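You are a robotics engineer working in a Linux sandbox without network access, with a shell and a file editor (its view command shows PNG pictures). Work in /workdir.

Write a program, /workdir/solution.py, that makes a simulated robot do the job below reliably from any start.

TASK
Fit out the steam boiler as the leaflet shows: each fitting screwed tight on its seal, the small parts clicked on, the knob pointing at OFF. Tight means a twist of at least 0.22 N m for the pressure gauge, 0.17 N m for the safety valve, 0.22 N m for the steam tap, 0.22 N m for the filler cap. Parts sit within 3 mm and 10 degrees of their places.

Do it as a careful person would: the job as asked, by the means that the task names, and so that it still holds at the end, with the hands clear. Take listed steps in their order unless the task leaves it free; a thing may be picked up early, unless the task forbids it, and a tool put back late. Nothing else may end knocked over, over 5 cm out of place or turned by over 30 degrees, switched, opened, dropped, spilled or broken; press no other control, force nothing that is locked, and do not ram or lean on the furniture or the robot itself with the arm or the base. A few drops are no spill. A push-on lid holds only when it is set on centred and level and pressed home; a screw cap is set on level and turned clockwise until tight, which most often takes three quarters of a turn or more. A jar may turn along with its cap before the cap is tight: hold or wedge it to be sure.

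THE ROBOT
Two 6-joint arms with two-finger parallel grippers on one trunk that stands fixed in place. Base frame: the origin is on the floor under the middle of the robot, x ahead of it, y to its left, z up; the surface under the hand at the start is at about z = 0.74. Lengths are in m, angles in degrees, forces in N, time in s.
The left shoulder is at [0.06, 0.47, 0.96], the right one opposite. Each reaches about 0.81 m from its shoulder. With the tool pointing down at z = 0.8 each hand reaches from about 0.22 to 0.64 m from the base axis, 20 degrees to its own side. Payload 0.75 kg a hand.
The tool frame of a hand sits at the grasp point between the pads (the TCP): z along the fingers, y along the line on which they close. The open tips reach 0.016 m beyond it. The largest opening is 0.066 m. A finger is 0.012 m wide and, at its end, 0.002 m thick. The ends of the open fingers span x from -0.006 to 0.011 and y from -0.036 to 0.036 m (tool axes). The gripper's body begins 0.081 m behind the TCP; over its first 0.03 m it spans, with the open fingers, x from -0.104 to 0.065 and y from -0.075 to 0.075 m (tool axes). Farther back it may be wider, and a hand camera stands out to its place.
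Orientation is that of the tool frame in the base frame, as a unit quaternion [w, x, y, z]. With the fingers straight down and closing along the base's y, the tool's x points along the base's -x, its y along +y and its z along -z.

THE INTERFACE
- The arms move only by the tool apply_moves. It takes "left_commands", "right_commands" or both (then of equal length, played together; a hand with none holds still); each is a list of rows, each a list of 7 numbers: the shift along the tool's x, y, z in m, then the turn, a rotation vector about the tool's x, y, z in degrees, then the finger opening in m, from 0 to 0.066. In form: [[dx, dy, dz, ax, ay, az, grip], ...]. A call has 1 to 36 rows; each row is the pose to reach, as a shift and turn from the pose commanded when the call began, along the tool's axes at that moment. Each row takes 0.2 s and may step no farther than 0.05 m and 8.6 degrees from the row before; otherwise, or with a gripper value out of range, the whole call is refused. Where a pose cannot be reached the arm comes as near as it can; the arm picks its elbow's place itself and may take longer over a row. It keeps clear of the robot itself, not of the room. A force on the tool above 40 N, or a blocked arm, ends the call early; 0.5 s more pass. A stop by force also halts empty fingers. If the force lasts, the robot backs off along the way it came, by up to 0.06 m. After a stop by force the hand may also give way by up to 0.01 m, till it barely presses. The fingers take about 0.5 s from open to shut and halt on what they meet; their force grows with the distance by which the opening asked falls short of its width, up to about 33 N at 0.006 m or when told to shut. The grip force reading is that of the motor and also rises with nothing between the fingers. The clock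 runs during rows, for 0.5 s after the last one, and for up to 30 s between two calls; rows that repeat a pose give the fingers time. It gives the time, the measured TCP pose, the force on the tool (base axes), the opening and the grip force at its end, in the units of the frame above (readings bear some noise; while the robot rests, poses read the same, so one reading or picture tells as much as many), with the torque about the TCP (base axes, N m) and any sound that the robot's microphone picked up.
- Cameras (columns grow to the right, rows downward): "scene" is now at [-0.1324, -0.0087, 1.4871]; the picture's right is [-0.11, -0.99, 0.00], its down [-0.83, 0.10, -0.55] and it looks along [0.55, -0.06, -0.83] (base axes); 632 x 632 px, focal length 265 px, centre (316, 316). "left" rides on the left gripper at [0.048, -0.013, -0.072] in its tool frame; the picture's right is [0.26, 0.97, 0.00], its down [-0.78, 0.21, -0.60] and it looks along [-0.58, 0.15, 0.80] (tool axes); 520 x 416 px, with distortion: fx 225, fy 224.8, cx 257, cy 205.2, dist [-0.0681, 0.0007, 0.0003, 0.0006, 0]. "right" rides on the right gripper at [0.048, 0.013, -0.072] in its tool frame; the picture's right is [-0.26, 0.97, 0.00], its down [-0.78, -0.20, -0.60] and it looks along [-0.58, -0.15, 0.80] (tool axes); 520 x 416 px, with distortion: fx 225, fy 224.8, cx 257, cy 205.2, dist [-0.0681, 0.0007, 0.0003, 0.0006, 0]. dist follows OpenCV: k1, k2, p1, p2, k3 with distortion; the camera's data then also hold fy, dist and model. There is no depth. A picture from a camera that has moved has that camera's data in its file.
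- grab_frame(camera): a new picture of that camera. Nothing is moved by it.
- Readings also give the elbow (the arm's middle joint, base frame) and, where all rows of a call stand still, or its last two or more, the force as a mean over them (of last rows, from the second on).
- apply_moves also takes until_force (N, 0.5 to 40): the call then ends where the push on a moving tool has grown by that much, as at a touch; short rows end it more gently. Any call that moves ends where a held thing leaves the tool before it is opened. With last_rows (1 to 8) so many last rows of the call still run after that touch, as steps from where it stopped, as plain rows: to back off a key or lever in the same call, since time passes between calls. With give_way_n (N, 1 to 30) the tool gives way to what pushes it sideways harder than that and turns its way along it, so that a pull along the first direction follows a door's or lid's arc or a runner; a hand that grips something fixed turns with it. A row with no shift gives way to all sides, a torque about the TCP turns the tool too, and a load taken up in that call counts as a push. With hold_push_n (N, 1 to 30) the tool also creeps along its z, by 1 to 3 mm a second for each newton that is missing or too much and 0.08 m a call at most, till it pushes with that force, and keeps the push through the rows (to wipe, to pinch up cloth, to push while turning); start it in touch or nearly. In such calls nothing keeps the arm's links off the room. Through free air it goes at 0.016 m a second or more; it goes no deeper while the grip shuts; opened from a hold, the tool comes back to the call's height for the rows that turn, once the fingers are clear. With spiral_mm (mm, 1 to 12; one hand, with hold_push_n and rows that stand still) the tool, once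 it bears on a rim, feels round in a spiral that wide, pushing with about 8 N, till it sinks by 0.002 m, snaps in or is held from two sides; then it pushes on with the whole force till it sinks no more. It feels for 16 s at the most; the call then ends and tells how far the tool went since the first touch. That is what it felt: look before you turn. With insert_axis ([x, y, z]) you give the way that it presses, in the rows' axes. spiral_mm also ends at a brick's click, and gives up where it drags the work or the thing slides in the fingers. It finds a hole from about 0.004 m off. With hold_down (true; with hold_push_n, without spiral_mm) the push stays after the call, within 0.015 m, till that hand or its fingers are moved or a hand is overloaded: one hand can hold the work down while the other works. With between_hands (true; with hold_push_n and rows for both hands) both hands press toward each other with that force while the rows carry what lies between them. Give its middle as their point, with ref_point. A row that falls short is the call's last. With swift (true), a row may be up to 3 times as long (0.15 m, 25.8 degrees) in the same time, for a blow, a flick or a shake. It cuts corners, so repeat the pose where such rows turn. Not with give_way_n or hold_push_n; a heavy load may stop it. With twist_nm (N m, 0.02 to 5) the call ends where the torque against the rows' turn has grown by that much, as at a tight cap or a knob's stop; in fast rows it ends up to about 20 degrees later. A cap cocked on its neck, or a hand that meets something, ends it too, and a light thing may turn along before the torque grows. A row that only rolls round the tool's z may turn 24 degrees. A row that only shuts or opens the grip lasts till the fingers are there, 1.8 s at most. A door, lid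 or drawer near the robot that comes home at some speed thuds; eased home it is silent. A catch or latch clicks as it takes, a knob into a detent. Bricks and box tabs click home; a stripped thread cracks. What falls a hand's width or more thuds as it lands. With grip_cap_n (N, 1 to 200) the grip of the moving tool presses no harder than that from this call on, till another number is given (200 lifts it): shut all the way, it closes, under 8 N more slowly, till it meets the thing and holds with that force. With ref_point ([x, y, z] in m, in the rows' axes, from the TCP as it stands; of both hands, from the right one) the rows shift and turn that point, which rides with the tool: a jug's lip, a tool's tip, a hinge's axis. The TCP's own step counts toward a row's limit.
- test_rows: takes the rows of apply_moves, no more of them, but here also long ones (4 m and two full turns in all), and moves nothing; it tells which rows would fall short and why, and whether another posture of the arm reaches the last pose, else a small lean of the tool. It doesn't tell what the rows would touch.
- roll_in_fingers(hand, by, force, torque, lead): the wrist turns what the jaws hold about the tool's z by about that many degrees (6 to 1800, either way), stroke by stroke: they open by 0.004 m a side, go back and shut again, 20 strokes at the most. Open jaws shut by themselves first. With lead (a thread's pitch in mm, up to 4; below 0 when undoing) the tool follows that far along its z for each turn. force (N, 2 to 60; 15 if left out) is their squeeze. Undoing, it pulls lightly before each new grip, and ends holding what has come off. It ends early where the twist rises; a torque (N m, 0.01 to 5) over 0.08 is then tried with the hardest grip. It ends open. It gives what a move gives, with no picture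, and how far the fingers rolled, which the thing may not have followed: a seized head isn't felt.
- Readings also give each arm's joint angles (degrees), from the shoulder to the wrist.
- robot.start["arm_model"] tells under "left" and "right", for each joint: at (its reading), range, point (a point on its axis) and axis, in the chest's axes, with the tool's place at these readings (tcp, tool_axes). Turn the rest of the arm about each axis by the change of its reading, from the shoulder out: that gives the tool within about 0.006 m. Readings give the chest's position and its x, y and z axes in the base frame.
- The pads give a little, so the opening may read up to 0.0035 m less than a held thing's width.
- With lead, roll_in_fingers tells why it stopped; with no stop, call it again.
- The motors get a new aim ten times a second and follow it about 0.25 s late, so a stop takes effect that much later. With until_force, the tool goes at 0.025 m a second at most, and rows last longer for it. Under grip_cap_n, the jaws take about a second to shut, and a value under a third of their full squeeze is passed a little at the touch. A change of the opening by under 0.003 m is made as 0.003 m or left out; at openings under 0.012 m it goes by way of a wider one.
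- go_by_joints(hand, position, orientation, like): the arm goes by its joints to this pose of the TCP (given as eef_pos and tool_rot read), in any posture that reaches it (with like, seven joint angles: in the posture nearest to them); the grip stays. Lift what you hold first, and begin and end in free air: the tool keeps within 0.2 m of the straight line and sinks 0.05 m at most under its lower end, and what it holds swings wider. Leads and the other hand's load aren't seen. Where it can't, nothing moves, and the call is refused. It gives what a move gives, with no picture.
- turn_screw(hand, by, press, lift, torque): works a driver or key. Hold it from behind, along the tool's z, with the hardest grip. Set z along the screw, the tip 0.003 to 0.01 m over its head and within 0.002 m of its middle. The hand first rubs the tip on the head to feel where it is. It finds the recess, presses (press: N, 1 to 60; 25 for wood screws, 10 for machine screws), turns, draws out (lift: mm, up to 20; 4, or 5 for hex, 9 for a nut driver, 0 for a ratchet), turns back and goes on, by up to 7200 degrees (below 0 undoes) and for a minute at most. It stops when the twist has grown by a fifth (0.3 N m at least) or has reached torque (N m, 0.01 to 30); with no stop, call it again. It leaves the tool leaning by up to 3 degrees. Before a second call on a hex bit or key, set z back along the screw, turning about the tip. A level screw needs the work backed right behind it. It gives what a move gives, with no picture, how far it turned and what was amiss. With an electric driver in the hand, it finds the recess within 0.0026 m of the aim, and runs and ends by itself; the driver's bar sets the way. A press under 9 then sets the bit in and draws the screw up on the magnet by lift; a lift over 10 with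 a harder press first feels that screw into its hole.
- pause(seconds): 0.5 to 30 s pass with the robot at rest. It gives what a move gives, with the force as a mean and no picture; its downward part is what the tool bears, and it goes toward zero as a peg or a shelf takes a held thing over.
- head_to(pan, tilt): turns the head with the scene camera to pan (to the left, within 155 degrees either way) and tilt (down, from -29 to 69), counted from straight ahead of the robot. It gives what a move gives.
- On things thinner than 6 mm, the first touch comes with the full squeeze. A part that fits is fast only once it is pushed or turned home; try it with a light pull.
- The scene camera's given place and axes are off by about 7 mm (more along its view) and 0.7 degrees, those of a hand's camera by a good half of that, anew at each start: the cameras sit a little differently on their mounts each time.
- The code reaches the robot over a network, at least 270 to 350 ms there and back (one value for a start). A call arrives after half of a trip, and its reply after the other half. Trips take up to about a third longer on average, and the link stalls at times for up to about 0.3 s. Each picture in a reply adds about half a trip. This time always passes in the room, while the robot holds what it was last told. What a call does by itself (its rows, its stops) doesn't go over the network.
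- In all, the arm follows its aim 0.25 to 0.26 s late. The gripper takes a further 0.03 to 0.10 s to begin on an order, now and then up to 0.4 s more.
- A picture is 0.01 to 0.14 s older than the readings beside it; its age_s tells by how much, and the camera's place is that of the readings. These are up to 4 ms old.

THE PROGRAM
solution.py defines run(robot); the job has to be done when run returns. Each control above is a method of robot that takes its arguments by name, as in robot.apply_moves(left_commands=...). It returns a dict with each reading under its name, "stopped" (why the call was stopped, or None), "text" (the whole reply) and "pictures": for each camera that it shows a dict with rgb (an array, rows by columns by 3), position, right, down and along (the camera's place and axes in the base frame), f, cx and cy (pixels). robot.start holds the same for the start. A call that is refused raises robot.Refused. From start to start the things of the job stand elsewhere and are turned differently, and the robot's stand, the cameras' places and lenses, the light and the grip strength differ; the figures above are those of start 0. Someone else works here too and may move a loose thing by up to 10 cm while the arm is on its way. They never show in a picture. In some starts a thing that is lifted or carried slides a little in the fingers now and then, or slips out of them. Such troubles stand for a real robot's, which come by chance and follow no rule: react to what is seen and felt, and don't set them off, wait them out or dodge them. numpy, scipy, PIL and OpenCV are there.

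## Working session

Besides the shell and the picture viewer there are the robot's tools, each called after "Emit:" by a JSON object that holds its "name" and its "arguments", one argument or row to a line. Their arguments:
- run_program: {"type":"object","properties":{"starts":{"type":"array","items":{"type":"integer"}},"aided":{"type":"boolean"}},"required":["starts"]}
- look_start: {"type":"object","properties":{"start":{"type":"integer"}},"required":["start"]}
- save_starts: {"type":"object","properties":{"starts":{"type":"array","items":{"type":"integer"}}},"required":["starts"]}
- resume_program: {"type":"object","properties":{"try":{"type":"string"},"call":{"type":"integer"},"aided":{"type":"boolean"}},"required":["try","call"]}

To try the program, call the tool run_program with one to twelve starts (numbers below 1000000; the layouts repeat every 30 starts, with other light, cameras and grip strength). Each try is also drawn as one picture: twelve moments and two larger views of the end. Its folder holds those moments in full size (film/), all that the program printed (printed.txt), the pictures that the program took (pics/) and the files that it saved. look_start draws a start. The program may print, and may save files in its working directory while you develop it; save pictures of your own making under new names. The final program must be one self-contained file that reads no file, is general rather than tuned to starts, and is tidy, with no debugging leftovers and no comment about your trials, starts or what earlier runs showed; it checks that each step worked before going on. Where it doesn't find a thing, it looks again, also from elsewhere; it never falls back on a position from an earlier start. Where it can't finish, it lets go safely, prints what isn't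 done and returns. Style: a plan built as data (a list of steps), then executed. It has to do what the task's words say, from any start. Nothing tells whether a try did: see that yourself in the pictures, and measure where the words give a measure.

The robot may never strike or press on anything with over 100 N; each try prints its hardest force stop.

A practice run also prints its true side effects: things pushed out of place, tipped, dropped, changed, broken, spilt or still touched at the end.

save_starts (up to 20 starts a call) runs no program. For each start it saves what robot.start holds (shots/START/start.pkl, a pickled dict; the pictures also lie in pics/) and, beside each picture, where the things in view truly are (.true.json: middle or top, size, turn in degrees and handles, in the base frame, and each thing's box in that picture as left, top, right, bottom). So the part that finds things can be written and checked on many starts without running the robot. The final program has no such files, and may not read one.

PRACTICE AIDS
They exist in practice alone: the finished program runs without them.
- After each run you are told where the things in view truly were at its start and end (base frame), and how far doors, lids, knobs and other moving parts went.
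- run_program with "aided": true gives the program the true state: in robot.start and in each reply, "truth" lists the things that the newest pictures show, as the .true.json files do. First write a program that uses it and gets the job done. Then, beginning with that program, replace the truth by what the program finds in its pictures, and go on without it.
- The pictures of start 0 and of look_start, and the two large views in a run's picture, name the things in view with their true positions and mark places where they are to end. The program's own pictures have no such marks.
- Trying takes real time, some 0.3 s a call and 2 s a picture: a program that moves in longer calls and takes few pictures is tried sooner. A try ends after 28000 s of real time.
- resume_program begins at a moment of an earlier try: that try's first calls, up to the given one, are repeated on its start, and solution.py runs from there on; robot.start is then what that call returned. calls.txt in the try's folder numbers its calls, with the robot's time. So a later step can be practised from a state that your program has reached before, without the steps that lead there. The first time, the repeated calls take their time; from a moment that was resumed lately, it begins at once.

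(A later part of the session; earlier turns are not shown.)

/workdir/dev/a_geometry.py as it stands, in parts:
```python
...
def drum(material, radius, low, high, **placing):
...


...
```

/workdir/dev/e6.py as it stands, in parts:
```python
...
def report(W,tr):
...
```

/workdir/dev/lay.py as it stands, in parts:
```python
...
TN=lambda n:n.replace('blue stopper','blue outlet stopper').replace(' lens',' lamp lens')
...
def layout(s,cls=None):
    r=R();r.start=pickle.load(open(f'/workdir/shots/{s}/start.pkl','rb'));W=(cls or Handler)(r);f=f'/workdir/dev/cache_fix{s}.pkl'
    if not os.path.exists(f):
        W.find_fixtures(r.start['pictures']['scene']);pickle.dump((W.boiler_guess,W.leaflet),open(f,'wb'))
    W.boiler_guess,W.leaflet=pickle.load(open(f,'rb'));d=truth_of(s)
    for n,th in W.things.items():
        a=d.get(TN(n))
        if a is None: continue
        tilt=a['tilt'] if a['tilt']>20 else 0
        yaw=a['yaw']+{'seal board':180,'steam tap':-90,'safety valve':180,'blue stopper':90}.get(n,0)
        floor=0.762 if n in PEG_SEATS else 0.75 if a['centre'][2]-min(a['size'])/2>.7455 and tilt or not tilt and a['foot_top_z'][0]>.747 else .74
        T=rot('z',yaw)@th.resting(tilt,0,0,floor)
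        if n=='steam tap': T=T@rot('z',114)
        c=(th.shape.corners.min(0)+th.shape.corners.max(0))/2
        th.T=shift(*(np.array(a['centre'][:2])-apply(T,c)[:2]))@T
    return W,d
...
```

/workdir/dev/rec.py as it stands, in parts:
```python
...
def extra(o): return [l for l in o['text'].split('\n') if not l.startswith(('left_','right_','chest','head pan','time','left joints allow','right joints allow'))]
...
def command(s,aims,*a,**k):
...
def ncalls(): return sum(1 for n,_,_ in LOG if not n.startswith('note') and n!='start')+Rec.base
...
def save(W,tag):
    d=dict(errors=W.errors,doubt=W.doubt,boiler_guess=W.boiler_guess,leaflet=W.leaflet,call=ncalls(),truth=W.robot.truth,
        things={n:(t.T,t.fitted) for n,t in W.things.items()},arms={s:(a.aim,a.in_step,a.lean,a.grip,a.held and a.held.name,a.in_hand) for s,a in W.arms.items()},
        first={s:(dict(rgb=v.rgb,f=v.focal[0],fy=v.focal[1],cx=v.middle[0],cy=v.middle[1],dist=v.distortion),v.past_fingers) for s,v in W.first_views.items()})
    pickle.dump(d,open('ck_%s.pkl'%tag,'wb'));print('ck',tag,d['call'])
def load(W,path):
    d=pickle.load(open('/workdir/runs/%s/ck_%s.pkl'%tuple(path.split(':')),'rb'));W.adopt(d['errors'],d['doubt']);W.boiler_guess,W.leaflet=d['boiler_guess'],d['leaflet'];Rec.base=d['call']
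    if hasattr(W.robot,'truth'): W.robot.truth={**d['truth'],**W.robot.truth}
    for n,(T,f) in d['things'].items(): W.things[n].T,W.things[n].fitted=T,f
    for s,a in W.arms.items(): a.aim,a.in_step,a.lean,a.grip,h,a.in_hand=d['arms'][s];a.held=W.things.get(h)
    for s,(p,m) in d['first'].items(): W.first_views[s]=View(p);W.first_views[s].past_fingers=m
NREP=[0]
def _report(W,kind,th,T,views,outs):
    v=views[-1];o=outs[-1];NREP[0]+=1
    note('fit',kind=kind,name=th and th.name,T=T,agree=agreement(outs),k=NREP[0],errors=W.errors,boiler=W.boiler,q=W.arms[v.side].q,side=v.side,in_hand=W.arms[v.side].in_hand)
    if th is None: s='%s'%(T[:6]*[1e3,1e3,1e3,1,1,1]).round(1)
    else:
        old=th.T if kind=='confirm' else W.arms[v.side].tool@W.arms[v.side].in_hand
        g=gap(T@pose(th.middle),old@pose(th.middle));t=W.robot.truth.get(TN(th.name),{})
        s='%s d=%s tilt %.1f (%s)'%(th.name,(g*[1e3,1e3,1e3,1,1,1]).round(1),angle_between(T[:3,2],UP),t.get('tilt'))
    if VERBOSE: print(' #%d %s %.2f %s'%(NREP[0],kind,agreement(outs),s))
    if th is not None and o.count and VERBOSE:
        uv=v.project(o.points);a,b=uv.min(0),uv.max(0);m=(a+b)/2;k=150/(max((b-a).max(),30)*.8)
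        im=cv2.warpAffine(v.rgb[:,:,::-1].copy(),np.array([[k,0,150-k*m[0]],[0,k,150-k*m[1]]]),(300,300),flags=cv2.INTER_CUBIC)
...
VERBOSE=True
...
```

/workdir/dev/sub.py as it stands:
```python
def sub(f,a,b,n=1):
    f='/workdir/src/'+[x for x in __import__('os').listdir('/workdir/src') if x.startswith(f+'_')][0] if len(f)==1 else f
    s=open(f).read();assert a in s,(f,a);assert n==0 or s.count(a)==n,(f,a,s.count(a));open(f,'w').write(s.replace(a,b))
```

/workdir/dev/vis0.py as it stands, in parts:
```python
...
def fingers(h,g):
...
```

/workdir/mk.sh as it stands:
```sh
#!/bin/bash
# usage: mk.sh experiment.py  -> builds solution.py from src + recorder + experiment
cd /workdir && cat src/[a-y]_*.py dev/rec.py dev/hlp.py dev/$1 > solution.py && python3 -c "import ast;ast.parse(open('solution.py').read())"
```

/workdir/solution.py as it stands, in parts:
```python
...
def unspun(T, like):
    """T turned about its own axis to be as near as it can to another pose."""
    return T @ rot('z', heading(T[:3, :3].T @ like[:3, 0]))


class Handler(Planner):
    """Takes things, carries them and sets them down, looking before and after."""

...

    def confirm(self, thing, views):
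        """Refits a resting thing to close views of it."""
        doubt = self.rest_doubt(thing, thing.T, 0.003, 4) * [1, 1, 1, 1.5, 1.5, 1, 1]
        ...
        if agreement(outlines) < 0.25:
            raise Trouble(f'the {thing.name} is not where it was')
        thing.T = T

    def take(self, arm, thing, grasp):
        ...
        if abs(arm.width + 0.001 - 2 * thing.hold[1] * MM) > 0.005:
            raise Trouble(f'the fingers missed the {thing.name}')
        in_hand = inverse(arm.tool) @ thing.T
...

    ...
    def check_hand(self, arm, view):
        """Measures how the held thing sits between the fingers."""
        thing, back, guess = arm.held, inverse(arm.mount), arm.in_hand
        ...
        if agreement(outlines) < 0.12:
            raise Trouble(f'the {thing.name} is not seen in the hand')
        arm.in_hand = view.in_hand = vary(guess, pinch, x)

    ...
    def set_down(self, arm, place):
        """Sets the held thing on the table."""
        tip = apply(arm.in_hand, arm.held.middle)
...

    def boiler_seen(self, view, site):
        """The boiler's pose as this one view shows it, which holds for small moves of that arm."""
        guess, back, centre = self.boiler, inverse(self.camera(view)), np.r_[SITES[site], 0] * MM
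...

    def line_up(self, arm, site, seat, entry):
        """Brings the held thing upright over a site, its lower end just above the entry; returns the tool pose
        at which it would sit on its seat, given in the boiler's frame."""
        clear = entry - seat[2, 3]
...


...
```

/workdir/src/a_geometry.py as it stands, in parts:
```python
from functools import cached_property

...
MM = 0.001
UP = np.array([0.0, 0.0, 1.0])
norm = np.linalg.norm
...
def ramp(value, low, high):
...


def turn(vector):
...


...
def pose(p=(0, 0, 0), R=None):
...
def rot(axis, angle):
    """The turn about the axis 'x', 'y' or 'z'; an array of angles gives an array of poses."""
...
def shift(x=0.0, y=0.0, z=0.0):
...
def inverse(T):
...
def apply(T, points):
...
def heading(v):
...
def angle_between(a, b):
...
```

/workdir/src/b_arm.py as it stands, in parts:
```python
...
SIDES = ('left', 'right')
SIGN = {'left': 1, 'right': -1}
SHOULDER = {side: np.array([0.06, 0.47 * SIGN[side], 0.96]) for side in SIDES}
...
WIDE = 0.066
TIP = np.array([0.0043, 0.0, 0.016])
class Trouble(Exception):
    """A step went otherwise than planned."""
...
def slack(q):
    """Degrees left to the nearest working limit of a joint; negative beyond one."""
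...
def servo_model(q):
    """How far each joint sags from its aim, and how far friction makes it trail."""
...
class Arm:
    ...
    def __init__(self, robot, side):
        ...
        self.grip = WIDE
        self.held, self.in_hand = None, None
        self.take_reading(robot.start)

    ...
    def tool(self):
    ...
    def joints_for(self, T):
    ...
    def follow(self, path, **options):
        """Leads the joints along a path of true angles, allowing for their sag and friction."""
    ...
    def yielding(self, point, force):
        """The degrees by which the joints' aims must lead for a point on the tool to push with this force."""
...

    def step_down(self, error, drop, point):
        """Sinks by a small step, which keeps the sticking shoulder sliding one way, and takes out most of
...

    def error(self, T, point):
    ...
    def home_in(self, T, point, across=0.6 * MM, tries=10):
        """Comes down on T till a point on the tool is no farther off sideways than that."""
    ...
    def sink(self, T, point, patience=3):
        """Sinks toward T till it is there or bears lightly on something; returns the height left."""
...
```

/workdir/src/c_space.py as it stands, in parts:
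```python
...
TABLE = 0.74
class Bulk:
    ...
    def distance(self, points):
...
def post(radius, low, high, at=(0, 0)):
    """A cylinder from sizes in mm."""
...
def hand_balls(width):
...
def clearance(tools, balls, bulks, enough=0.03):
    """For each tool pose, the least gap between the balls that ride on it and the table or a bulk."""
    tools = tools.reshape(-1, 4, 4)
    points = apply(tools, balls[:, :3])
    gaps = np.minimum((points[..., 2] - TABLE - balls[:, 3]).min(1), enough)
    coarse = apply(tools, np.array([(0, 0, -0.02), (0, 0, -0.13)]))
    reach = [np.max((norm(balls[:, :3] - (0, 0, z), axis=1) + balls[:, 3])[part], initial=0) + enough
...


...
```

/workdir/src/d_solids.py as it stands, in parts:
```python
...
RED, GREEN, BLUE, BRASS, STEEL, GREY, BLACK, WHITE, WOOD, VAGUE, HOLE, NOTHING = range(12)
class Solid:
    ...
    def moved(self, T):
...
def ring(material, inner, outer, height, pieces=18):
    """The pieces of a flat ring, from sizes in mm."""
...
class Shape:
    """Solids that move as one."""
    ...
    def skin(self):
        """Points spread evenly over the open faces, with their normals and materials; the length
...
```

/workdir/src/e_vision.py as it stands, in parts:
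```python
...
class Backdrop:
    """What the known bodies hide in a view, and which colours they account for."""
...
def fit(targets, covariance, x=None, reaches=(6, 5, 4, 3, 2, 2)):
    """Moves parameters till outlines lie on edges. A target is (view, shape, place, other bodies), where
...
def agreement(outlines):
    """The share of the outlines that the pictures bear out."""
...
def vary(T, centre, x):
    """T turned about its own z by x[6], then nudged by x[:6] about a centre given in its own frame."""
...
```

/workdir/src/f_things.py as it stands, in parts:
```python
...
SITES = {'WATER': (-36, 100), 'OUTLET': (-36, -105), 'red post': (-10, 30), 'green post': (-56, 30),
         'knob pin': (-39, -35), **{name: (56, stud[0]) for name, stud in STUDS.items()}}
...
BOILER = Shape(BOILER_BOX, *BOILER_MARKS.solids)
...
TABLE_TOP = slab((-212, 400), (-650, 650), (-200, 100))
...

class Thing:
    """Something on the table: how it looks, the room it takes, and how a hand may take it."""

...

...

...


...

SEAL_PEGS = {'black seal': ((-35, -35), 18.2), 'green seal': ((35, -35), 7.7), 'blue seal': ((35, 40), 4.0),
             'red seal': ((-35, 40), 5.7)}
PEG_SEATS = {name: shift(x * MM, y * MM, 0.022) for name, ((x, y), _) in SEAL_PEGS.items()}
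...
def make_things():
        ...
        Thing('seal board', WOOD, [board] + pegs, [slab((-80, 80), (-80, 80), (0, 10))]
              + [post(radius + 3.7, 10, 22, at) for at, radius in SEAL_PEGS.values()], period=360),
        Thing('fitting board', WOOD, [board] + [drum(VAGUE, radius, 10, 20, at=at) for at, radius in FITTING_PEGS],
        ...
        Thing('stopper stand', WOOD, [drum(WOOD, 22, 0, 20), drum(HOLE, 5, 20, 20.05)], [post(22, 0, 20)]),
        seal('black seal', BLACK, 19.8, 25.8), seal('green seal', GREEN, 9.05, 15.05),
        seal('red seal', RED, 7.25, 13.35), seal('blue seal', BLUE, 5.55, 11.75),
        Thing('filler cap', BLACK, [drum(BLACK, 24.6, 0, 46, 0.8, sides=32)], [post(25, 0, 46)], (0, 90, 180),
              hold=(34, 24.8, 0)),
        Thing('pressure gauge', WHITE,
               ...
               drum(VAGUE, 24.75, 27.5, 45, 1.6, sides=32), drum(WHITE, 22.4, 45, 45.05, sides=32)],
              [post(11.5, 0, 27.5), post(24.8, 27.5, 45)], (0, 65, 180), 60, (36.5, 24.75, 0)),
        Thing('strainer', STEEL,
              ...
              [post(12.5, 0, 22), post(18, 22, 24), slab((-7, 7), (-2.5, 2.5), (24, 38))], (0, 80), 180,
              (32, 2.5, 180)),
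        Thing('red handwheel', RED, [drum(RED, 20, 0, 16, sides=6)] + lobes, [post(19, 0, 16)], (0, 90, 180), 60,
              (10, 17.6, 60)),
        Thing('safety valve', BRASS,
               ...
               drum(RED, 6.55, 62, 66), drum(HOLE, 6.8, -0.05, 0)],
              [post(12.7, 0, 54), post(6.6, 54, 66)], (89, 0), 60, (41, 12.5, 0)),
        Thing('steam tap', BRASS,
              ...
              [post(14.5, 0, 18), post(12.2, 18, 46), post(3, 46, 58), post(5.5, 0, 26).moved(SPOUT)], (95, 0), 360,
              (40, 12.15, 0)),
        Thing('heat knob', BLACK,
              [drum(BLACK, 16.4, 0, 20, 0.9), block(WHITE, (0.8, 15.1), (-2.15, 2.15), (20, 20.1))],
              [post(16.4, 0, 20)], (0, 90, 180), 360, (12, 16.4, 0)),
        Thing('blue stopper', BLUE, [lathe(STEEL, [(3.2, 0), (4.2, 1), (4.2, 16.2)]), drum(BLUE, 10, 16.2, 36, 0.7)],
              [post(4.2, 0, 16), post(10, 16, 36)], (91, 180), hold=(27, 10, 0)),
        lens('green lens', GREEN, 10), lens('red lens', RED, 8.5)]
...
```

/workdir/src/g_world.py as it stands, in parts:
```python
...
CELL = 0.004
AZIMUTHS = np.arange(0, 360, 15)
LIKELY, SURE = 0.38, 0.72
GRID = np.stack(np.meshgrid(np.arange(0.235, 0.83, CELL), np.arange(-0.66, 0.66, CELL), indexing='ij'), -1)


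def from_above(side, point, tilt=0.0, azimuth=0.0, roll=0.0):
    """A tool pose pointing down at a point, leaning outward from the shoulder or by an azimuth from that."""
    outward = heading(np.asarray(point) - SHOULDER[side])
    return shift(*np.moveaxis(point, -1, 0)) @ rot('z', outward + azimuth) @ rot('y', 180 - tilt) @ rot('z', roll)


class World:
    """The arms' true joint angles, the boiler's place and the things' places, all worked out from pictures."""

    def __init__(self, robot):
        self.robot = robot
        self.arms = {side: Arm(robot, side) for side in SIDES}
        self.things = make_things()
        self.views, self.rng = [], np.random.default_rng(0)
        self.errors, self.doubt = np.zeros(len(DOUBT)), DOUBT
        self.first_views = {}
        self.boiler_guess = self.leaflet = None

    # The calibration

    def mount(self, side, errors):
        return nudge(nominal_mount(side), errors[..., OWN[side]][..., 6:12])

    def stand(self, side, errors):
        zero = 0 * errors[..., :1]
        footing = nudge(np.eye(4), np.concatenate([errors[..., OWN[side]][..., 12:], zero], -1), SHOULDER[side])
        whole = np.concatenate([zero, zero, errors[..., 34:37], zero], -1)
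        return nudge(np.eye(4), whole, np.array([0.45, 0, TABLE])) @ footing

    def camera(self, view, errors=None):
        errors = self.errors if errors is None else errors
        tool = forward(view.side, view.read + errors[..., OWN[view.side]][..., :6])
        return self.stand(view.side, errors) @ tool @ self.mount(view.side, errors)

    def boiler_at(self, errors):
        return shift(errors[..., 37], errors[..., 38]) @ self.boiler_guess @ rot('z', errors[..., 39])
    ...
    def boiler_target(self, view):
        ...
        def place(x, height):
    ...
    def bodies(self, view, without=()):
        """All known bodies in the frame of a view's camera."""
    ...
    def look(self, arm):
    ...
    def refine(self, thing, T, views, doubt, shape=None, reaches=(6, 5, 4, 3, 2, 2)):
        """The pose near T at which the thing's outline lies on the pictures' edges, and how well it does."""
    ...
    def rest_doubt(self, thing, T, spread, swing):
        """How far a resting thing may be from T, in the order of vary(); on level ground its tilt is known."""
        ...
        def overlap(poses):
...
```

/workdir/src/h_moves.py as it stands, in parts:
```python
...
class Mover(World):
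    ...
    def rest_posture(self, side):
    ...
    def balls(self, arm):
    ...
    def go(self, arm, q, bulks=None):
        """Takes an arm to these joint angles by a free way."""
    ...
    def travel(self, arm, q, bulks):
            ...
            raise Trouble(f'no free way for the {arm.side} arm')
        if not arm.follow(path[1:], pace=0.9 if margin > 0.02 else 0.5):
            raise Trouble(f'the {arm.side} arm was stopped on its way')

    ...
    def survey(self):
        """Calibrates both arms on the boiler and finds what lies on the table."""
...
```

```bash
cd /workdir && cp -r src dev/src_v1 && cat > /tmp/ed.py <<'E'
import sys;sys.path.insert(0,'/workdir/dev')
from sub import sub
s=open('/workdir/src/f_things.py').read()
a=s.index('class Thing:');b=s.index('SEAL_PEGS =')
s=s[:a]+'''AZIMUTHS = np.arange(0, 360, 15)
LEANS = np.arange(-135, 136, 7.5)
HALF_TIP = 4.9


class Hold:
    """A way to put the fingertips on a thing: how low on its axis they come, how wide it is between them, how
    far past the axis they reach, the step between the azimuths at which they fit, and how far beside the axis
    they meet. With no depth, their lowest corners stand on the thing. A loose hold wedges it with no squeeze."""

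    def __init__(self, low, width, depth=5.5, step=15, aside=0, most_lean=135, loose=False):
        self.low, self.width, self.loose = low * MM, width * MM, loose
        self.middle = np.array([0, 0, max(low + 4, 2)]) * MM
        sine, cosine = np.sin(np.radians(LEANS)), np.cos(np.radians(LEANS))
        dip = depth * np.abs(cosine) + HALF_TIP * np.abs(sine) * (depth > 0)
        self.points = TIP + np.c_[HALF_TIP * np.sign(LEANS) * (depth == 0), 0 * sine, 0 * sine - depth] * MM
        self.tools = shift(z=(low + dip[:, None]) * MM) @ rot('z', AZIMUTHS) @ shift(y=aside * MM) \\
            @ (rot('y', 180 - LEANS) @ shift(*-self.points.T))[:, None]
        self.fits = (np.abs(LEANS[:, None]) <= most_lean) & (AZIMUTHS % step == 0)
        self.any_spin = step == 15

    def opening(self, play):
        return min(WIDE, self.width + 2 * play)


class Thing:
    """Something on the table: how it looks, the room it takes, and how a hand may take it."""

    def __init__(self, name, colour, solids, bulks, tilts=(0,), period=0, holds=(), squeeze=22):
        self.name, self.colour, self.shape, self.bulks, self.holds = name, colour, Shape(*solids), bulks, holds
        self.tilts = tilts            # of its axis, in the poses in which it can rest; the usual one first
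        self.period = period          # its look repeats after this turn about its axis; 0 if it is round
        self.squeeze = squeeze        # N, with which it is carried
        self.whole = self.shape       # what it looks like with all that it carries at the start
        self.middle = UP * self.shape.skin[0][self.shape.skin[2] == colour, 2].mean()
        self.height = self.shape.corners[:, 2].max()
        self.T, self.fitted, self.misses = None, False, 0
        if name not in PEG_SEATS:
            for hold in holds:
                gaps = clearance(shift(z=2) @ hold.tools, hand_balls(hold.opening(0.002)),
                                 [bulk.moved(shift(z=2)) for bulk in bulks])
                hold.fits &= gaps.reshape(hold.fits.shape) > 0

    @property
    def centre(self):
        return apply(self.T, self.middle)

    def resting(self, tilt, x, y, floor):
        """Its pose when it rests at that tilt with its middle over x, y."""
        T = rot('y', tilt) @ pose(-self.middle)
        return shift(x, y, floor - apply(T, self.shape.corners)[:, 2].min()) @ T


def seal(name, colour, inner, outer, cradle=None):
    """A firm ring is pinched from outside. A soft one is cradled off its peg, and else taken by its wall."""
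    chord = np.sqrt(inner ** 2 - HALF_TIP ** 2)
    holds = [Hold(-5, 2 * outer, 7, most_lean=60), Hold(0.6, 2 * outer, most_lean=55)] if cradle is None else \\
        [Hold(-10.5, cradle, 12, most_lean=30, loose=True),
         Hold(0.6, outer - chord, aside=(outer + chord) / 2, most_lean=55)]
    return Thing(name, colour, ring(colour, inner, outer, 4), [post(outer, 0, 4)], holds=holds, squeeze=20)


def lens(name, colour, radius):
    return Thing(name, colour, [drum(colour, radius, 0, 17, 0.8)], [post(radius, 0, 17)], (0, 90, 180),
                 holds=[Hold(6, 2 * radius)])


'''+s[b:]
for x,y in (("seal('black seal', BLACK, 19.8, 25.8), seal('green seal', GREEN, 9.05, 15.05),","seal('black seal', BLACK, 19.8, 25.8, 49.3), seal('green seal', GREEN, 9.05, 15.05, 27.3),"),
 ("hold=(34, 24.8, 0))","holds=[Hold(30, 49.6, 7)])"),("60, (36.5, 24.75, 0))","60, [Hold(31, 49.5)])"),("              (32, 2.5, 180))","              [Hold(27.5, 5, 4.5, 180)])"),
 ("(10, 17.6, 60))","[Hold(4, 35.2, step=60)])"),("60, (41, 12.5, 0))","60, [Hold(40, 25), Hold(31, 25)])"),("(40, 12.15, 0))","[Hold(37.5, 24.3)])"),("360, (12, 16.4, 0))","360, [Hold(7, 32.8)])"),("hold=(27, 10, 0))","holds=[Hold(23, 20)])")):
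    assert x in s,x;s=s.replace(x,y)
open('/workdir/src/f_things.py','w').write(s)
sub('g','AZIMUTHS = np.arange(0, 360, 15)\n','')
sub('c','''    points = apply(tools, balls[:, :3])
''','''    points = apply(tools, balls[:, :3])
    points[..., 2] += 2.5 * MM * (balls[:, 2] > 0.004)  # fingertips may come right down on what is below them
''')
E
python3 /tmp/ed.py
cat > src/i_grasps.py <<'E'


# ---------------------------------------------------------------------------- choosing how to take a thing

HOVER = 0.04
REGRASP_COST = 2.0
Grasp = namedtuple('Grasp', 'arm hold tool point')


def above(T, height):
    return pose(UP * height) @ T


def awkwardness(arm, tools, width, bulks, lifts=(0, 0.015, HOVER)):
    """The cost of coming straight down to each tool pose; infinite where there is no reach or no room."""
    cost = (angle_between(tools[:, :3, 2], -UP) / 60) ** 2
    cost[cost > 1.4] = np.inf
    spare, room = np.full(len(tools), 99.0), np.full(len(tools), 1.0)
    q = arm.joints_for(tools)
    cost += ramp(q[:, 2], 70, 40) ** 2 + ramp(q[:, 4], 35, 15) ** 2
    for lift in lifts:
        open_ = np.isfinite(cost)
        spare[open_] = np.minimum(spare[open_], slack(arm.joints_for(above(tools[open_], lift))))
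        cost[spare < 0] = np.inf
    for lift in lifts:
        open_ = np.isfinite(cost)
        if open_.any():
            room[open_] = np.minimum(room[open_], clearance(above(tools[open_], lift), hand_balls(width), bulks))
        cost[room < 1.5 * MM] = np.inf
    return cost + ramp(spare, 16, 0) ** 2 + 2 * ramp(room, 9 * MM, 0) ** 2


class Planner(Mover):
    """Chooses the arm, the grasp and any stop on the table by which a thing gets to its place."""

    def grasp_costs(self, holds, T, bulks, play=0.005, dropping=False):
        """The cost of each grasp on a thing at pose T, by arm, hold, lean and azimuth."""
        costs = np.full((2, len(holds), len(LEANS), len(AZIMUTHS)), np.inf, np.float32)
        for i, arm in enumerate(self.arms.values()):
            for j, hold in enumerate(holds):
                tools = above(T, max(0, MM - hold.low) * dropping) @ hold.tools[hold.fits.any(1)]
                costs[i, j, hold.fits.any(1)] = awkwardness(arm, tools.reshape(-1, 4, 4), hold.opening(play),
                                                            bulks).reshape(tools.shape[:2])
        return costs

    def grasp_at(self, holds, index):
        side, kind, lean, azimuth = index
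        hold = holds[kind]
        return Grasp(self.arms[SIDES[side]], hold, hold.tools[lean, azimuth], hold.points[lean])

    def best_grasp(self, hold, T, bulks, play):
        costs = self.grasp_costs([hold], T, bulks, play)
        if np.isinf(costs.min()):
            raise Trouble('there is no room for a hand')
        return self.grasp_at([hold], np.unravel_index(costs.argmin(), costs.shape))

    def by_spin(self, thing, T, spins, bulks, dropping=False):
        """The poses that T gives at these steps of spin, and what each grasp costs there."""
        costs = self.grasp_costs(thing.holds, T, bulks, 0.004, dropping)
        return [(T @ rot('z', AZIMUTHS[k]), np.roll(costs, -k, -1)) for k in spins]

    def free_spots(self, thing, bulks):
        """Free places on the table: one between the arms and one in front of each."""
        points = np.c_[GRID[8::3, ::3].reshape(-1, 2), np.full(GRID[8::3, ::3].size // 2, TABLE + 0.01)]
        inland = -TABLE_TOP.moved(self.boiler).distance(points) - 0.015
        room = np.min([inland] + [bulk.distance(points) for bulk in bulks], 0) - thing.shape.radius
        crowding = np.where(room > 0.006, 0.08 * ramp(room, 0.05, 0), np.inf)
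        far = [norm(points - SHOULDER[side], axis=1) for side in SIDES]
        wishes = [np.maximum(*far)] + [norm(points[:, :2] - (0.42, 0.33 * SIGN[side]), axis=1) / 3 for side in SIDES]
        return [points[np.argmin(wish + crowding), :2] for wish in wishes]

    def stops(self, thing, bulks, dropping):
        """The poses in which the thing could be set down on its way, with the grasps' costs."""
        every, found = range(len(AZIMUTHS)), []
        for x, y in self.free_spots(thing, bulks):
            for tilt in thing.tilts:
                T = thing.resting(tilt, 0, 0, TABLE)
                if tilt == 0:
                    found += self.by_spin(thing, shift(x, y) @ T, every, bulks, dropping)
                elif tilt < 160 and thing.period != 360:
                    for yaw in range(0, 360, 30):
                        found += self.by_spin(thing, shift(x, y) @ rot('z', yaw) @ T, every, bulks)
                elif tilt < 160 and abs(angle_between(thing.T[:3, 2], UP) - tilt) < 15:
                    T = T @ rot('z', heading(T[2, :2]) - heading(thing.T[2, :2]))
                    for yaw in range(0, 360, 30):
                        found += self.by_spin(thing, shift(x, y) @ rot('z', yaw) @ T, [0], bulks)
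        return found

    def taking_costs(self, thing, bulks):
        fits = np.array([hold.fits for hold in thing.holds])
        return np.where(fits, self.grasp_costs(thing.holds, thing.T, bulks), np.inf)

    def plan_transfer(self, thing, goals, bulks):
        """The first carry of the cheapest way to one of the goals: its cost, the grasp, the pose to set the
        thing at, and whether that is a goal."""
        taking = self.taking_costs(thing, bulks)
        own = np.where([hold.fits for hold in thing.holds], 0, np.inf).astype(np.float32)
        places, onward = goals, 2 * np.array([cost for _, cost in goals]) + own
        if (taking + onward).min() > REGRASP_COST + 1:
            stops = self.stops(thing, bulks, False)
            places, retaking = goals + stops, np.array([cost for _, cost in stops]) + own
            setting = np.array([cost for _, cost in self.stops(thing, bulks, True)]) + own \
                if thing.name in PEG_SEATS else retaking
            for _ in range(2):
                rest = (retaking + onward.min(0)).min((1, 2, 3, 4), keepdims=True)
                onward = np.vstack([onward[:len(goals)], setting + rest + REGRASP_COST])
        total = taking + onward
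        place, *index = np.unravel_index(total.argmin(), total.shape)
        return total.min(), self.grasp_at(thing.holds, index), places[place][0], place < len(goals)
E
sed -i 's/^from functools import cached_property/from collections import namedtuple\nfrom functools import cached_property/' src/a_geometry.py
grep -n "heading(thing.T\[2" dev/src_v1/i_grasps.py
```

```text
75:                    T = T @ rot('z', 180 - heading(thing.T[2, :2]))
```

```bash
cd /workdir && cat > src/j_hands.py <<'E'


# ---------------------------------------------------------------------------- taking and setting down


def unspun(T, like):
    """T turned about its own axis to be as near as it can to another pose."""
    return T @ rot('z', heading(T[:3, :3].T @ like[:3, 0]))


def on_boiler(site, height):
    """The pose, in the boiler's frame, of an upright thing on a site with its lower end that high (mm)."""
    return shift(*np.array([*SITES[site], height]) * MM)


class Handler(Planner):
    """Takes things, carries them and sets them down, looking before and after."""

    def set_grip(self, arm, width, force=200):
        arm.grip = width
        arm.command([arm.aim], wait=1, grip_cap_n=force)

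    def slide(self, arm, T, pace=0.3):
        if not arm.slide(T, pace=pace):
            raise Trouble(f'the {arm.side} arm was stopped')

    def hover(self, arm, T, opening):
        """Brings an empty hand to just above a tool pose."""
        arm.grip = opening
        self.go(arm, arm.joints_for(above(T, HOVER)))

    def merit(self, thing, T, view, outlines):
        """How well a fit is borne out by edges and colours."""
        backdrop = Backdrop(view, self.bodies(view, [thing]))
        return agreement(outlines) + 0.3 * backdrop.overlap(thing.shape, (inverse(self.camera(view)) @ T)[None])[0]

    def confirm(self, thing, views):
        """Refits a resting thing to close views of it."""
        doubt = self.rest_doubt(thing, thing.T, 0.003, 4) * [1, 1, 1, 1.5, 1.5, 1, 1]
        T, outlines = self.refine(thing, thing.T, views, doubt, reaches=(9, 7, 5, 3, 2, 2))
        merit = self.merit(thing, T, views[-1], outlines)
        self.report('confirm', thing, T, views, outlines, merit)
        if merit < LIKELY:
            raise Trouble(f'the {thing.name} is not where it was')
        thing.T = T

    def take(self, thing, grasp):
        arm, hold, planned, views = grasp.arm, grasp.hold, thing.T, []
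        self.hover(arm, planned @ grasp.tool, hold.opening(0.007))
        for height in (0.016, 0.008):
            views.append(self.look(arm))
            self.confirm(thing, views)
            target = (unspun(thing.T, planned) if hold.any_spin else thing.T) @ grasp.tool
            self.slide(arm, above(target, height), 0.1)
        arm.home_in(target, grasp.point, 0.8 * MM)
        if hold.loose:
            self.set_grip(arm, hold.width + 0.004)
            self.set_grip(arm, hold.width - 0.6 * MM * (thing.misses % 4))
        else:
            self.set_grip(arm, 0, thing.squeeze)
            if abs(arm.width + 0.001 - hold.width) > 0.004:
                raise Trouble(f'the fingers missed the {thing.name}')
        in_hand = inverse(arm.tool) @ thing.T
        off_centre = (in_hand[:3, 3] - inverse(grasp.tool)[:3, 3] + (in_hand - inverse(grasp.tool))[:3, 2] * hold.middle[2])[1]
        arm.held, arm.hold, arm.in_hand = thing, hold, shift(y=-off_centre) @ in_hand
        self.slide(arm, above(arm.tool, HOVER), 0.08 if hold.loose else 0.12)
        self.check_hand(arm, self.look(arm))

    def check_hand(self, arm, view):
        """Measures how the held thing sits between the fingers."""
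        thing, back, guess, pivot = arm.held, inverse(arm.mount), arm.in_hand, arm.hold.middle
        doubt = np.array([2 * MM, 0.5 * MM, 2 * MM, 1.5, 5, 1.5, 4])
        target = (view, thing.shape, lambda x: back @ vary(guess, pivot, x), self.bodies(view, [thing]))
        x, _, outlines = fit([target], np.diag(doubt) ** 2, reaches=(9, 7, 5, 3, 2, 2))
        T = arm.tool @ vary(guess, pivot, x)
        self.report('hand', thing, T, [view], outlines, self.merit(thing, T, view, outlines))
        if agreement(outlines) < 0.12:
            raise Trouble(f'the {thing.name} is not seen in the hand')
        arm.in_hand = view.in_hand = vary(guess, pivot, x)

    def let_go(self, arm):
        thing = arm.held
        thing.T, arm.held = arm.tool @ arm.in_hand, None
        self.set_grip(arm, arm.hold.opening(0.005), thing.squeeze)
        self.slide(arm, above(arm.tool, HOVER))

    def set_down(self, arm, place):
        """Sets the held thing on the table."""
        thing, drop = arm.held, max(-0.5 * MM, MM - arm.hold.low)
        self.go(arm, arm.joints_for(above(place @ inverse(arm.in_hand), HOVER)))
        self.check_hand(arm, self.look(arm))
        target = above(place @ inverse(arm.in_hand), drop)
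        self.slide(arm, above(target, 0.008), 0.15)
        arm.home_in(target, apply(arm.in_hand, thing.middle), 3 * MM, tries=6)
        self.let_go(arm)
        thing.T = place
        self.confirm(thing, [self.look(arm)])

    def bring(self, thing, site, height, spins):
        """Gets a thing into a hand that can set it on a site; returns that arm and the thing's pose there."""
        for _ in range(5):
            bulks = self.bulks([thing])
            goals = self.by_spin(thing, self.boiler @ on_boiler(site, height), spins, bulks)
            cost, grasp, place, final = self.plan_transfer(thing, goals, bulks)
            self.report_plan(thing, cost, grasp, place, final)
            if np.isinf(cost):
                raise Trouble(f'no hand can bring the {thing.name} to its place')
            self.take(thing, grasp)
            if final:
                return grasp.arm, inverse(self.boiler) @ place
            self.set_down(grasp.arm, place)
        raise Trouble(f'the {thing.name} does not come to lie well')

    def boiler_seen(self, view, site):
        """The boiler's pose as this one view shows it, which holds for small moves of that arm."""
        guess, back, centre = self.boiler, inverse(self.camera(view)), np.r_[SITES[site], 0] * MM
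        doubt = np.array([1.5 * MM] * 3 + [0.5] * 3 + [0.01])
        target = (view, BOILER, lambda x: back @ vary(guess, centre, x), self.boiler_target(view)[3])
        x, _, outlines = fit([target], np.diag(doubt) ** 2, reaches=(5, 3, 2, 2))
        self.report('boiler', None, x, [view], outlines, 0)
        return vary(guess, centre, x)

    def line_up(self, arm, site, seat, entry):
        """Brings the held thing upright over a site, its lower end just above the entry; returns the tool pose
        at which it would sit on its seat, given in the boiler's frame."""
        clear = entry - seat[2, 3]
        self.go(arm, arm.joints_for(above(self.boiler @ seat @ inverse(arm.in_hand), clear + 0.03)))
        for height, across in ((0.012, 3 * MM), (0.002, 0.6 * MM)):
            view = self.look(arm)
            self.check_hand(arm, view)
            seated = self.boiler_seen(view, site) @ seat @ inverse(arm.in_hand)
            arm.home_in(above(seated, clear + height), arm.in_hand[:3, 3], across)
        return seated

    def inspect(self, arm, thing, site):
        """Looks at a thing on its site; returns its pose from that site."""
        view = self.look(arm)
        boiler = self.boiler_seen(view, site)
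        doubt = np.array([MM, MM, 2.5 * MM, 4, 4, 0.1, 8])
        T, outlines = self.refine(thing, boiler @ inverse(self.boiler) @ thing.T, [view], doubt, reaches=(9, 7, 5, 3, 2, 2))
        merit = self.merit(thing, T, view, outlines)
        self.report('inspect', thing, T, [view], outlines, merit)
        if merit < 0.25:
            raise Trouble(f'the {thing.name} is not seen on its site')
        thing.T = self.boiler @ inverse(boiler) @ T
        return inverse(boiler @ on_boiler(site, 0)) @ T
E
cat > src/k_mates.py <<'E'


# ---------------------------------------------------------------------------- fitting things on the boiler

PITCH = 2 * MM
TWIST = 0.3
PECKS = [(0, 0)] + [r * MM * rot('z', a)[:2, 0] for r in (0.9, 1.7) for a in (0, 120, 240, 60, 180, 300)]


class Fitter(Handler):
    """The ways in which a part goes on: each takes up the work wherever it stands."""

    def is_on(self, thing, step):
        T = inverse(self.boiler @ on_boiler(step.site, 0)) @ thing.T
        return norm(T[:2, 3]) < 2.5 * MM and angle_between(T[:3, 2], UP) < 15 and T[2, 3] < (step.rest + 3) * MM

    def insert(self, thing, step):
        """Slides a thing on till it rests, trying round about where it does not go on at once, and lets it go."""
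        arm, rest = self.bring(thing, step.site, step.rest, step.spins)
        for off in PECKS:
            target = self.line_up(arm, step.site, shift(*off) @ rest, step.entry * MM)
            left = arm.sink(target, arm.in_hand[:3, 3])
            self.report_peck(arm, step, off, target)
            if left < (step.entry - step.rest) * MM - 0.003:
                self.let_go(arm)
                thing.T = unspun(self.boiler @ above(rest, max(left, 0)), thing.T)
                return self.inspect(arm, thing, step.site)
            self.slide(arm, above(arm.tool, 0.022))
        raise Trouble(f'the {thing.name} does not go on')

    def perch(self, thing, step):
        """Lays a seal on the tip of its stud."""
        arm, rest = self.bring(thing, step.site, step.rest, step.spins)
        for _ in range(4):
            target = self.line_up(arm, step.site, rest, step.entry * MM)
            arm.home_in(target, arm.in_hand[:3, 3], tries=3)
            self.report_peck(arm, step, (0, 0), target)
            if norm(arm.error(target, arm.in_hand[:3, 3])[:2]) < 0.8 * MM:
                break
            self.slide(arm, above(arm.tool, 0.022))
        self.let_go(arm)
        return self.inspect(arm, thing, step.site)

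    def press(self, thing, step, width):
        """Presses a thing home with the fingertips that far apart (mm); returns whether it clicked."""
        hold, seat = Hold(thing.height / MM, width, 0, most_lean=60), self.boiler @ on_boiler(step.site, step.seat)
        bulks = [bulk for bulk in self.bulks([thing]) if norm(bulk.T[:2, 3] - seat[:2, 3]) > 0.002]
        grasp = self.best_grasp(hold, seat, bulks, 0)
        arm, rise = grasp.arm, thing.T[2, 3] - seat[2, 3]
        self.hover(arm, above(seat @ grasp.tool, rise - 0.015), hold.width)
        for height, across in ((0.01, 3 * MM), (0.0005, 0.8 * MM)):
            target = self.boiler_seen(self.look(arm), step.site) @ inverse(self.boiler) @ seat @ grasp.tool
            arm.home_in(above(target, rise + height), grasp.point, across)
        clicked = False
        for force in (6, 10, 14, 18, 22, 26, 29, 32, 34, 36):
            left = -arm.error(target, grasp.point)[2]
            went = arm.bear(above(target, left - 0.002), grasp.point, force)
            clicked = 'heard' in arm.reply['text']
            self.report_press(arm, thing, force, target, grasp.point)
            if clicked or not went or norm(arm.force) > 35 or left < -0.004:
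                break
        arm.relax()
        self.slide(arm, above(arm.tool, HOVER))
        thing.T = above(thing.T, -rise)
        self.set_grip(arm, WIDE)
        return clicked, self.inspect(arm, thing, step.site)

    def best_stroke(self, thing):
        """The grasp from which the longest easy turn can be made, and that turn."""
        costs = self.taking_costs(thing, self.bulks([thing]))
        costs[:, 1:] = np.inf
        worst, options = costs, []
        for steps in range(1, 21):
            worst = np.maximum(worst, np.roll(costs, steps, -1))
            options.append((worst.min() + 8 / steps, steps, worst.argmin()))
        cost, steps, index = min(options)
        if np.isinf(cost):
            raise Trouble(f'there is no room to turn the {thing.name}')
        return self.grasp_at(thing.holds, np.unravel_index(index, costs.shape)), 15 * steps

    def swing(self, arm, grasp, T, start, end, lead=0.0, **options):
        """Turns the hand clockwise round the axis of pose T; returns the angle that it got to."""
        angles = np.linspace(start, end, int(abs(end - start) / 2) + 2)
        drops = lead * (angles - start) / 360
        path = arm.joints_for(T @ shift(z=-drops) @ rot('z', -angles) @ grasp.tool)
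        went = arm.follow(path[1:], **options)
        return went, angles[np.abs(path - arm.q).sum(1).argmin()]

    def tighten(self, thing, step):
        """Turns a thing stroke by stroke, till a fresh grip meets the full twist at once."""
        grasp, stroke = self.best_stroke(thing)
        arm, T = grasp.arm, unspun(self.boiler @ on_boiler(step.site, (thing.T[2, 3] - self.boiler[2, 3]) / MM), thing.T)
        self.report_stroke(grasp, stroke)
        self.hover(arm, T @ grasp.tool, grasp.hold.opening(0.005))
        for height in (0.012, 0):
            seen = self.boiler_seen(self.look(arm), step.site) @ inverse(self.boiler)
            arm.home_in(above(seen @ T @ grasp.tool, height), grasp.point, 1.5 * MM)
        turned, stops = 0, 0
        while turned < 5 * 360 and stops < 6:
            self.set_grip(arm, 0)
            went, angle = self.swing(arm, grasp, seen @ T, 0, stroke, PITCH, pace=0.6, twist_nm=TWIST)
            twisted = not went and 'torque' in (arm.reply['stopped'] or '')
            self.report_turn(arm, thing, angle, went)
            if not went:
                arm.relax()
            self.set_grip(arm, grasp.hold.opening(0.004))
            turned, stops = turned + angle, stops + (not went)
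            T = above(T, -min(PITCH * angle / 360, T[2, 3] - self.boiler[2, 3] - step.seat * MM))
            if twisted and angle < 12 and stops > 1:
                break
            self.swing(arm, grasp, seen @ T, angle, 0, pace=0.9)
        thing.T = T @ rot('z', -turned)
        self.slide(arm, above(arm.tool, HOVER))
        self.set_grip(arm, WIDE)
        return twisted and angle < 12, self.inspect(arm, thing, step.site)

    def check_seated(self, thing, step, T, within=1.8 * MM):
        self.report_seat(thing, step, T)
        if abs(T[2, 3] - step.seat * MM) > within or not self.is_on(thing, step):
            raise Trouble(f'the {thing.name} is not down on its seat')

    def seat_seal(self, thing, step):
        if not self.is_on(thing, step):
            self.report_seat(thing, step, self.perch(thing, step))
        if not self.is_on(thing, step):
            raise Trouble(f'the {thing.name} lies askew')
        _, T = self.press(thing, step, 2 * thing.shape.corners[:, 0].max() / MM - 8.2)
        self.check_seated(thing, step, T)

    def drop_in(self, thing, step):
        self.check_seated(thing, step, self.insert(thing, step))

    def screw_on(self, thing, step):
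        if not self.is_on(thing, step):
            self.report_seat(thing, step, self.insert(thing, step))
        tight, T = self.tighten(thing, step)
        if not tight:
            raise Trouble(f'the {thing.name} does not come tight')
        self.check_seated(thing, step, T)

    def click_on(self, thing, step):
        if not self.is_on(thing, step):
            self.report_seat(thing, step, self.insert(thing, step))
        clicked, T = self.press(thing, step, 0)
        self.check_seated(thing, step, T, (3 if clicked else 1) * MM)
E
cat > src/l_plan.py <<'E'


# ---------------------------------------------------------------------------- the job

# Heights are in mm over the boiler's top, for a part's lower end: where it enters its site, where it comes to
# rest by its own weight, and where it sits when it is home. Spins are the steps of AZIMUTHS that it may have.
Step = namedtuple('Step', 'action part site entry rest seat spins', defaults=[range(len(AZIMUTHS))])
PLAN = [
    Step(Fitter.seat_seal, 'black seal', 'WATER', 30.8, 30.0, 4.6),
    Step(Fitter.seat_seal, 'green seal', 'STEAM', 22.8, 22.0, 4.6),
    Step(Fitter.seat_seal, 'red seal', 'SAFETY', 22.8, 21.5, 4.6),
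    Step(Fitter.seat_seal, 'blue seal', 'GAUGE', 22.8, 21.5, 4.6),
    Step(Fitter.drop_in, 'strainer', 'WATER', 30.8, 8.8, 8.8),
    Step(Fitter.screw_on, 'filler cap', 'WATER', 30.8, 14.6, 8.6),
    Step(Fitter.screw_on, 'safety valve', 'SAFETY', 22.8, 14.6, 8.6),
    Step(Fitter.screw_on, 'steam tap', 'STEAM', 22.8, 14.6, 8.6),
    Step(Fitter.screw_on, 'pressure gauge', 'GAUGE', 22.8, 14.6, 8.6),
    Step(Fitter.click_on, 'red handwheel', 'STEAM', 66.1, 57.0, 55.0),
    Step(Fitter.click_on, 'green lens', 'green post', 8.6, 2.5, 0.5),
    Step(Fitter.click_on, 'red lens', 'red post', 8.6, 2.5, 0.5),
    Step(Fitter.click_on, 'blue stopper', 'OUTLET', 20.0, 6.0, 4.0),
    Step(Fitter.click_on, 'heat knob', 'knob pin', 11.8, 2.5, 0.5, [0]),
]
E
python3 - <<'E'
import sys;sys.path.insert(0,'/workdir/dev')
from sub import sub
sub('b',"        self.held, self.in_hand = None, None\n","        self.held = self.hold = self.in_hand = None\n")
sub('b','''    def step_down(self''','''    def bear(self, T, point, force):
        """Aims at T, and beyond it by as much as makes a point on the tool push down with this force."""
        q = self.joints_for(T)
        return self.command([q - self.offset - servo_model(q)[0] + self.yielding(point, -UP * force)], pace=0.1)

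    def relax(self):
        """Makes the arm carry just its own weight where it is."""
        self.lean = np.zeros(6)
        self.command([self.read - servo_model(self.q)[0]], pace=0.3)

    def step_down(self''')
sub('h',"pace=0.9 if margin > 0.02 else 0.5","pace=0.9 if margin > 0.02 and not (arm.held and arm.hold.loose) else 0.5")
s=open('/workdir/dev/rec.py').read()
s=s.replace("a.held and a.held.name,a.in_hand)","a.held and (a.held.name,a.held.holds.index(a.hold)),a.in_hand)").replace("a.held=W.things.get(h)","a.held=h and W.things[h[0] if isinstance(h,tuple) else h];a.hold=h and a.held.holds[h[1] if isinstance(h,tuple) else 0]")
s=s.replace("def _report(W,kind,th,T,views,outs):","def _report(W,kind,th,T,views,outs,merit=0):").replace("agree=agreement(outs),","agree=agreement(outs),merit=merit,").replace("if kind=='confirm' else","if kind!='hand' else")
s=s.replace("if VERBOSE: print(' #%d %s %.2f %s'%(NREP[0],kind,agreement(outs),s))","if VERBOSE: print(' #%d %s %.2f/%.2f %s'%(NREP[0],kind,agreement(outs),merit,s))")
s+='''
def tr(W,n): t=W.robot.truth.get(TN(n),{});return '%s y%s t%s'%(t.get('centre'),t.get('yaw'),t.get('tilt'))
def sounds(arm): return [l[:50] for l in extra(arm.reply) if l.strip() and 'stops so far' not in l][:2] or ''
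def _plan(W,th,cost,g,place,final): print(' plan %s c%d cost %.1f %s hold %d final %s tilts %.0f %.0f'%(th.name,ncalls(),cost,g.arm.side,th.holds.index(g.hold),final,angle_between((th.T@g.tool)[:3,2],-UP),angle_between((place@g.tool)[:3,2],-UP)))
def _peck(W,arm,step,off,target): print('  peck c%d'%ncalls(),(np.array(off)*1e3).round(1),'err',(-arm.error(target,arm.in_hand[:3,3])*[1e3,1e3,1e3,1,1,1]).round(1),'w %.1f'%(arm.width*1e3),tr(W,step.part),sounds(arm))
def _press(W,arm,th,f,target,p): print('  press',f,(-arm.error(target,p)[:3]*1e3).round(1),arm.force.round(0),tr(W,th.name),sounds(arm))
def _stroke(W,g,stroke): print('  strokes c%d'%ncalls(),g.arm.side,stroke,'lean %.0f'%angle_between(g.tool[:3,2],-UP))
def _turn(W,arm,th,a,went): print('  turn %.0f'%a,'w %.1f z %.1f Tt %.2f'%(arm.width*1e3,arm.tool[2,3]*1e3,np.array(arm.reply[arm.side+'_ft_torque'])@arm.tool[:3,2]),arm.force.round(0),tr(W,th.name),sounds(arm))
def _seat(W,th,step,T): print('  seat c%d'%ncalls(),(T[:3,3]*1e3).round(1),'tilt %.1f head %.0f'%(angle_between(T[:3,2],UP),heading(T[:3,0])),tr(W,th.name))
World.report_plan,World.report_peck,World.report_press,World.report_stroke,World.report_turn,World.report_seat=_plan,_peck,_press,_stroke,_turn,_seat
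'''
open('/workdir/dev/rec.py','w').write(s)
E
mv dev/hlp.py dev/hlp_v1.py; cat > dev/hlp.py <<'E'
def fresh(robot,ck=None):
    W=Fitter(robot)
    if ck: load(W,ck)
    else: W.survey();save(W,'survey');print('missing',[n for n,t in W.things.items() if t.T is None])
    if ck and ck.startswith('013'): W.boiler_guess=above(W.boiler_guess,.001)
    return W
def held(W): return W.arms['left' if W.arms['left'].held else 'right']
def simple(W,names):
    for step in PLAN:
        if step.part in names:
            th=W.things[step.part];print('==',step.part,'t%.0f'%W.robot.time)
            try:
                if th.T is None: raise Trouble('not found')
                step.action(W,th,step);th.fitted=True;save(W,step.part.replace(' ','_'))
            except Trouble as e:
                print('TROUBLE',e,'c%d'%ncalls(),tr(W,step.part))
                for arm in W.arms.values():
                    if arm.held: arm.held.T=None;arm.held=None
                    if np.abs(arm.q-W.rest_posture(arm.side))[:3].max()>12: W.set_grip(arm,min(WIDE,arm.width+.008));arm.slide(above(arm.tool,.04))
E
cat > dev/e21.py <<'E'
def main(robot):
    W=fresh(robot);simple(W,['black seal','green seal','red seal','blue seal'])
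E
./mk.sh e21.py; cd dev; cat > t39.py <<'E'
from lay import *
for s in map(int,sys.argv[1:]):
    W,d=layout(s,Fitter);out=[]
    for st in PLAN:
        th=W.things[st.part]
        if th.T is not None:
            t=time.process_time();b=W.bulks([th]);g=W.by_spin(th,W.boiler@on_boiler(st.site,st.rest),st.spins,b);cost,gr,place,final=W.plan_transfer(th,g,b)
            o='%s %.1f %s%d%s %.0f/%.0f'%(th.name[:9],cost,gr.arm.side[0],th.holds.index(gr.hold),'' if final else '+',angle_between((th.T@gr.tool)[:3,2],-UP),angle_between((place@gr.tool)[:3,2],-UP))
        else: o=th.name[:9]+' ?'
        th.T=W.boiler@on_boiler(st.site,st.seat)
        if st.action==Fitter.screw_on:
            try: gr,k=W.best_stroke(th);o+=' s%d%s%.0f'%(k,gr.arm.side[0],angle_between(gr.tool[:3,2],-UP))
            except Trouble: o+=' NOSTROKE'
        out.append(o)
    print(s,'; '.join(out))
E
time python3 t39.py 0 1 2 3 6 8
```

```text
0 black sea 0.6 l0 0/0; green sea 6.1 l1 45/45; red seal 0.8 l0 30/30; blue seal 0.2 l0 15/15; strainer 0.1 l0 0/0; filler ca 1.3 r0 38/38 s300l0; safety va 4.5 r1+ 15/1 s75r38; steam tap 1.8 r0 58/38 s120r23; pressure  2.3 r0+ 7/7 s135l23; red handw 0.4 r0 15/15; green len 0.2 l0 15/15; red lens inf l0 135/135; blue stop 2.1 r0 46/45; heat knob 4.0 r0+ 38/38
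1 black sea 0.6 l0 0/0; green sea 5.5 l1 45/45; red seal 0.8 l1 30/30; blue seal 0.2 l0 15/15; strainer 0.1 l0 0/0; filler ca 2.4 r0+ 22/22 s285l0; safety va 4.5 r1+ 0/1 s75l38; steam tap inf l0 70/135 s75r38; pressure  0.3 l0 15/15 s120l30; red handw 1.3 r0 30/30; green len 0.1 l0 8/8; red lens 0.2 l0 15/15; blue stop 1.9 r0 53/38; heat knob 1.0 r0 30/30
2 black sea 1.1 l0 22/22; green sea 6.9 l0+ 15/15; red seal 2.4 l1 45/45; blue seal 0.8 l0 30/30; strainer 0.3 l0 15/15; filler ca 1.1 r0 30/30 s120l23; safety va 1.5 r0 51/38 s75r38; steam tap inf l0 70/135 s120r30; pressure  1.6 l0 38/38 s90l38; red handw 0.4 r0 15/15; green len 0.7 l0 22/22; red lens 0.5 r0 23/23; blue stop 2.4 r0 39/52; heat knob 0.0 r0 7/7
3 black sea 0.9 l0 15/15; green sea 6.9 l0+ 15/15; red seal 2.6 l1 45/45; blue seal 0.8 l0 30/30; strainer 0.3 l0 15/15; filler ca 1.1 r0 30/30 s120l23; safety va 5.1 r1+ 22/16 s75r38; steam tap 1.8 r0 61/38 s120r30; pressure  2.3 r0 45/45 s75l38; red handw 0.4 r0 15/15; green len 0.8 l0 23/23; red lens 2.0 l0 23/23; blue stop 4.2 l0 39/52; heat knob 2.2 r0+ 15/15
6 black sea 0.6 l0 0/0; green sea 5.4 l1 45/45; red seal 0.8 l0 30/30; blue seal 0.2 l0 15/15; strainer 0.1 l0 0/0; filler ca 2.1 r0+ 7/7 s285l0; safety va 2.8 l1 29/60 s75l38; steam tap 1.7 r0 58/38 s75r38; pressure  2.3 r0+ 7/7 s120l30; red handw 1.8 r0 30/30; green len 0.1 l0 8/8; red lens 0.2 l0 15/15; blue stop 4.1 r0+ 1/1; heat knob 0.7 r0 22/22
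8 black sea 0.7 l0 7/7; green sea 6.7 l0+ 0/0; red seal 1.5 l1 38/38; blue seal 0.5 l0 23/23; strainer 0.1 l0 7/7; filler ca 0.8 r0 30/30 s300l0; safety va 2.6 r1 46/45 s90r30; steam tap 1.7 r0 58/38 s300r0; pressure  1.8 r0 45/45 s120l38; red handw 0.3 r0 7/7; green len 0.4 l0 15/15; red lens 1.0 r0 7/7; blue stop 1.9 r0 53/38; heat knob 0.0 r0 0/0
real	0m42.054s
user	0m41.547s
sys	0m0.336s
```

```bash
cd /workdir && python3 - <<'E'
import sys;sys.path.insert(0,'/workdir/dev')
from sub import sub
sub('f',"              + [post(radius + 3.7, 10, 22, at) for at, radius in SEAL_PEGS.values()], period=360),","              + [bulk for at, radius in SEAL_PEGS.values()\n                 for bulk in (post(radius + 3.7, 10, 22, at), post(radius, 22, 27.6, at))], period=360),")
sub('i',"                                                            bulks).reshape(tools.shape[:2])\n","                                                            bulks).reshape(tools.shape[:2]) + 0.3 * j\n")
E
./mk.sh e21.py; cd dev; python3 t39.py 0 2 | cut -c1-150
```

```text
0 black sea 0.6 l0 0/0; green sea 7.8 l0+ 0/0; red seal 0.8 l0 30/30; blue seal 0.2 l0 15/15; strainer 0.1 l0 0/0; filler ca 1.3 r0 38/38 s300l0; safe
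2 black sea 1.1 l0 22/22; green sea 7.8 l0+ 15/15; red seal 2.5 l0 45/45; blue seal 0.8 l0 30/30; strainer 0.3 l0 15/15; filler ca 1.1 r0 30/30 s120l2
```

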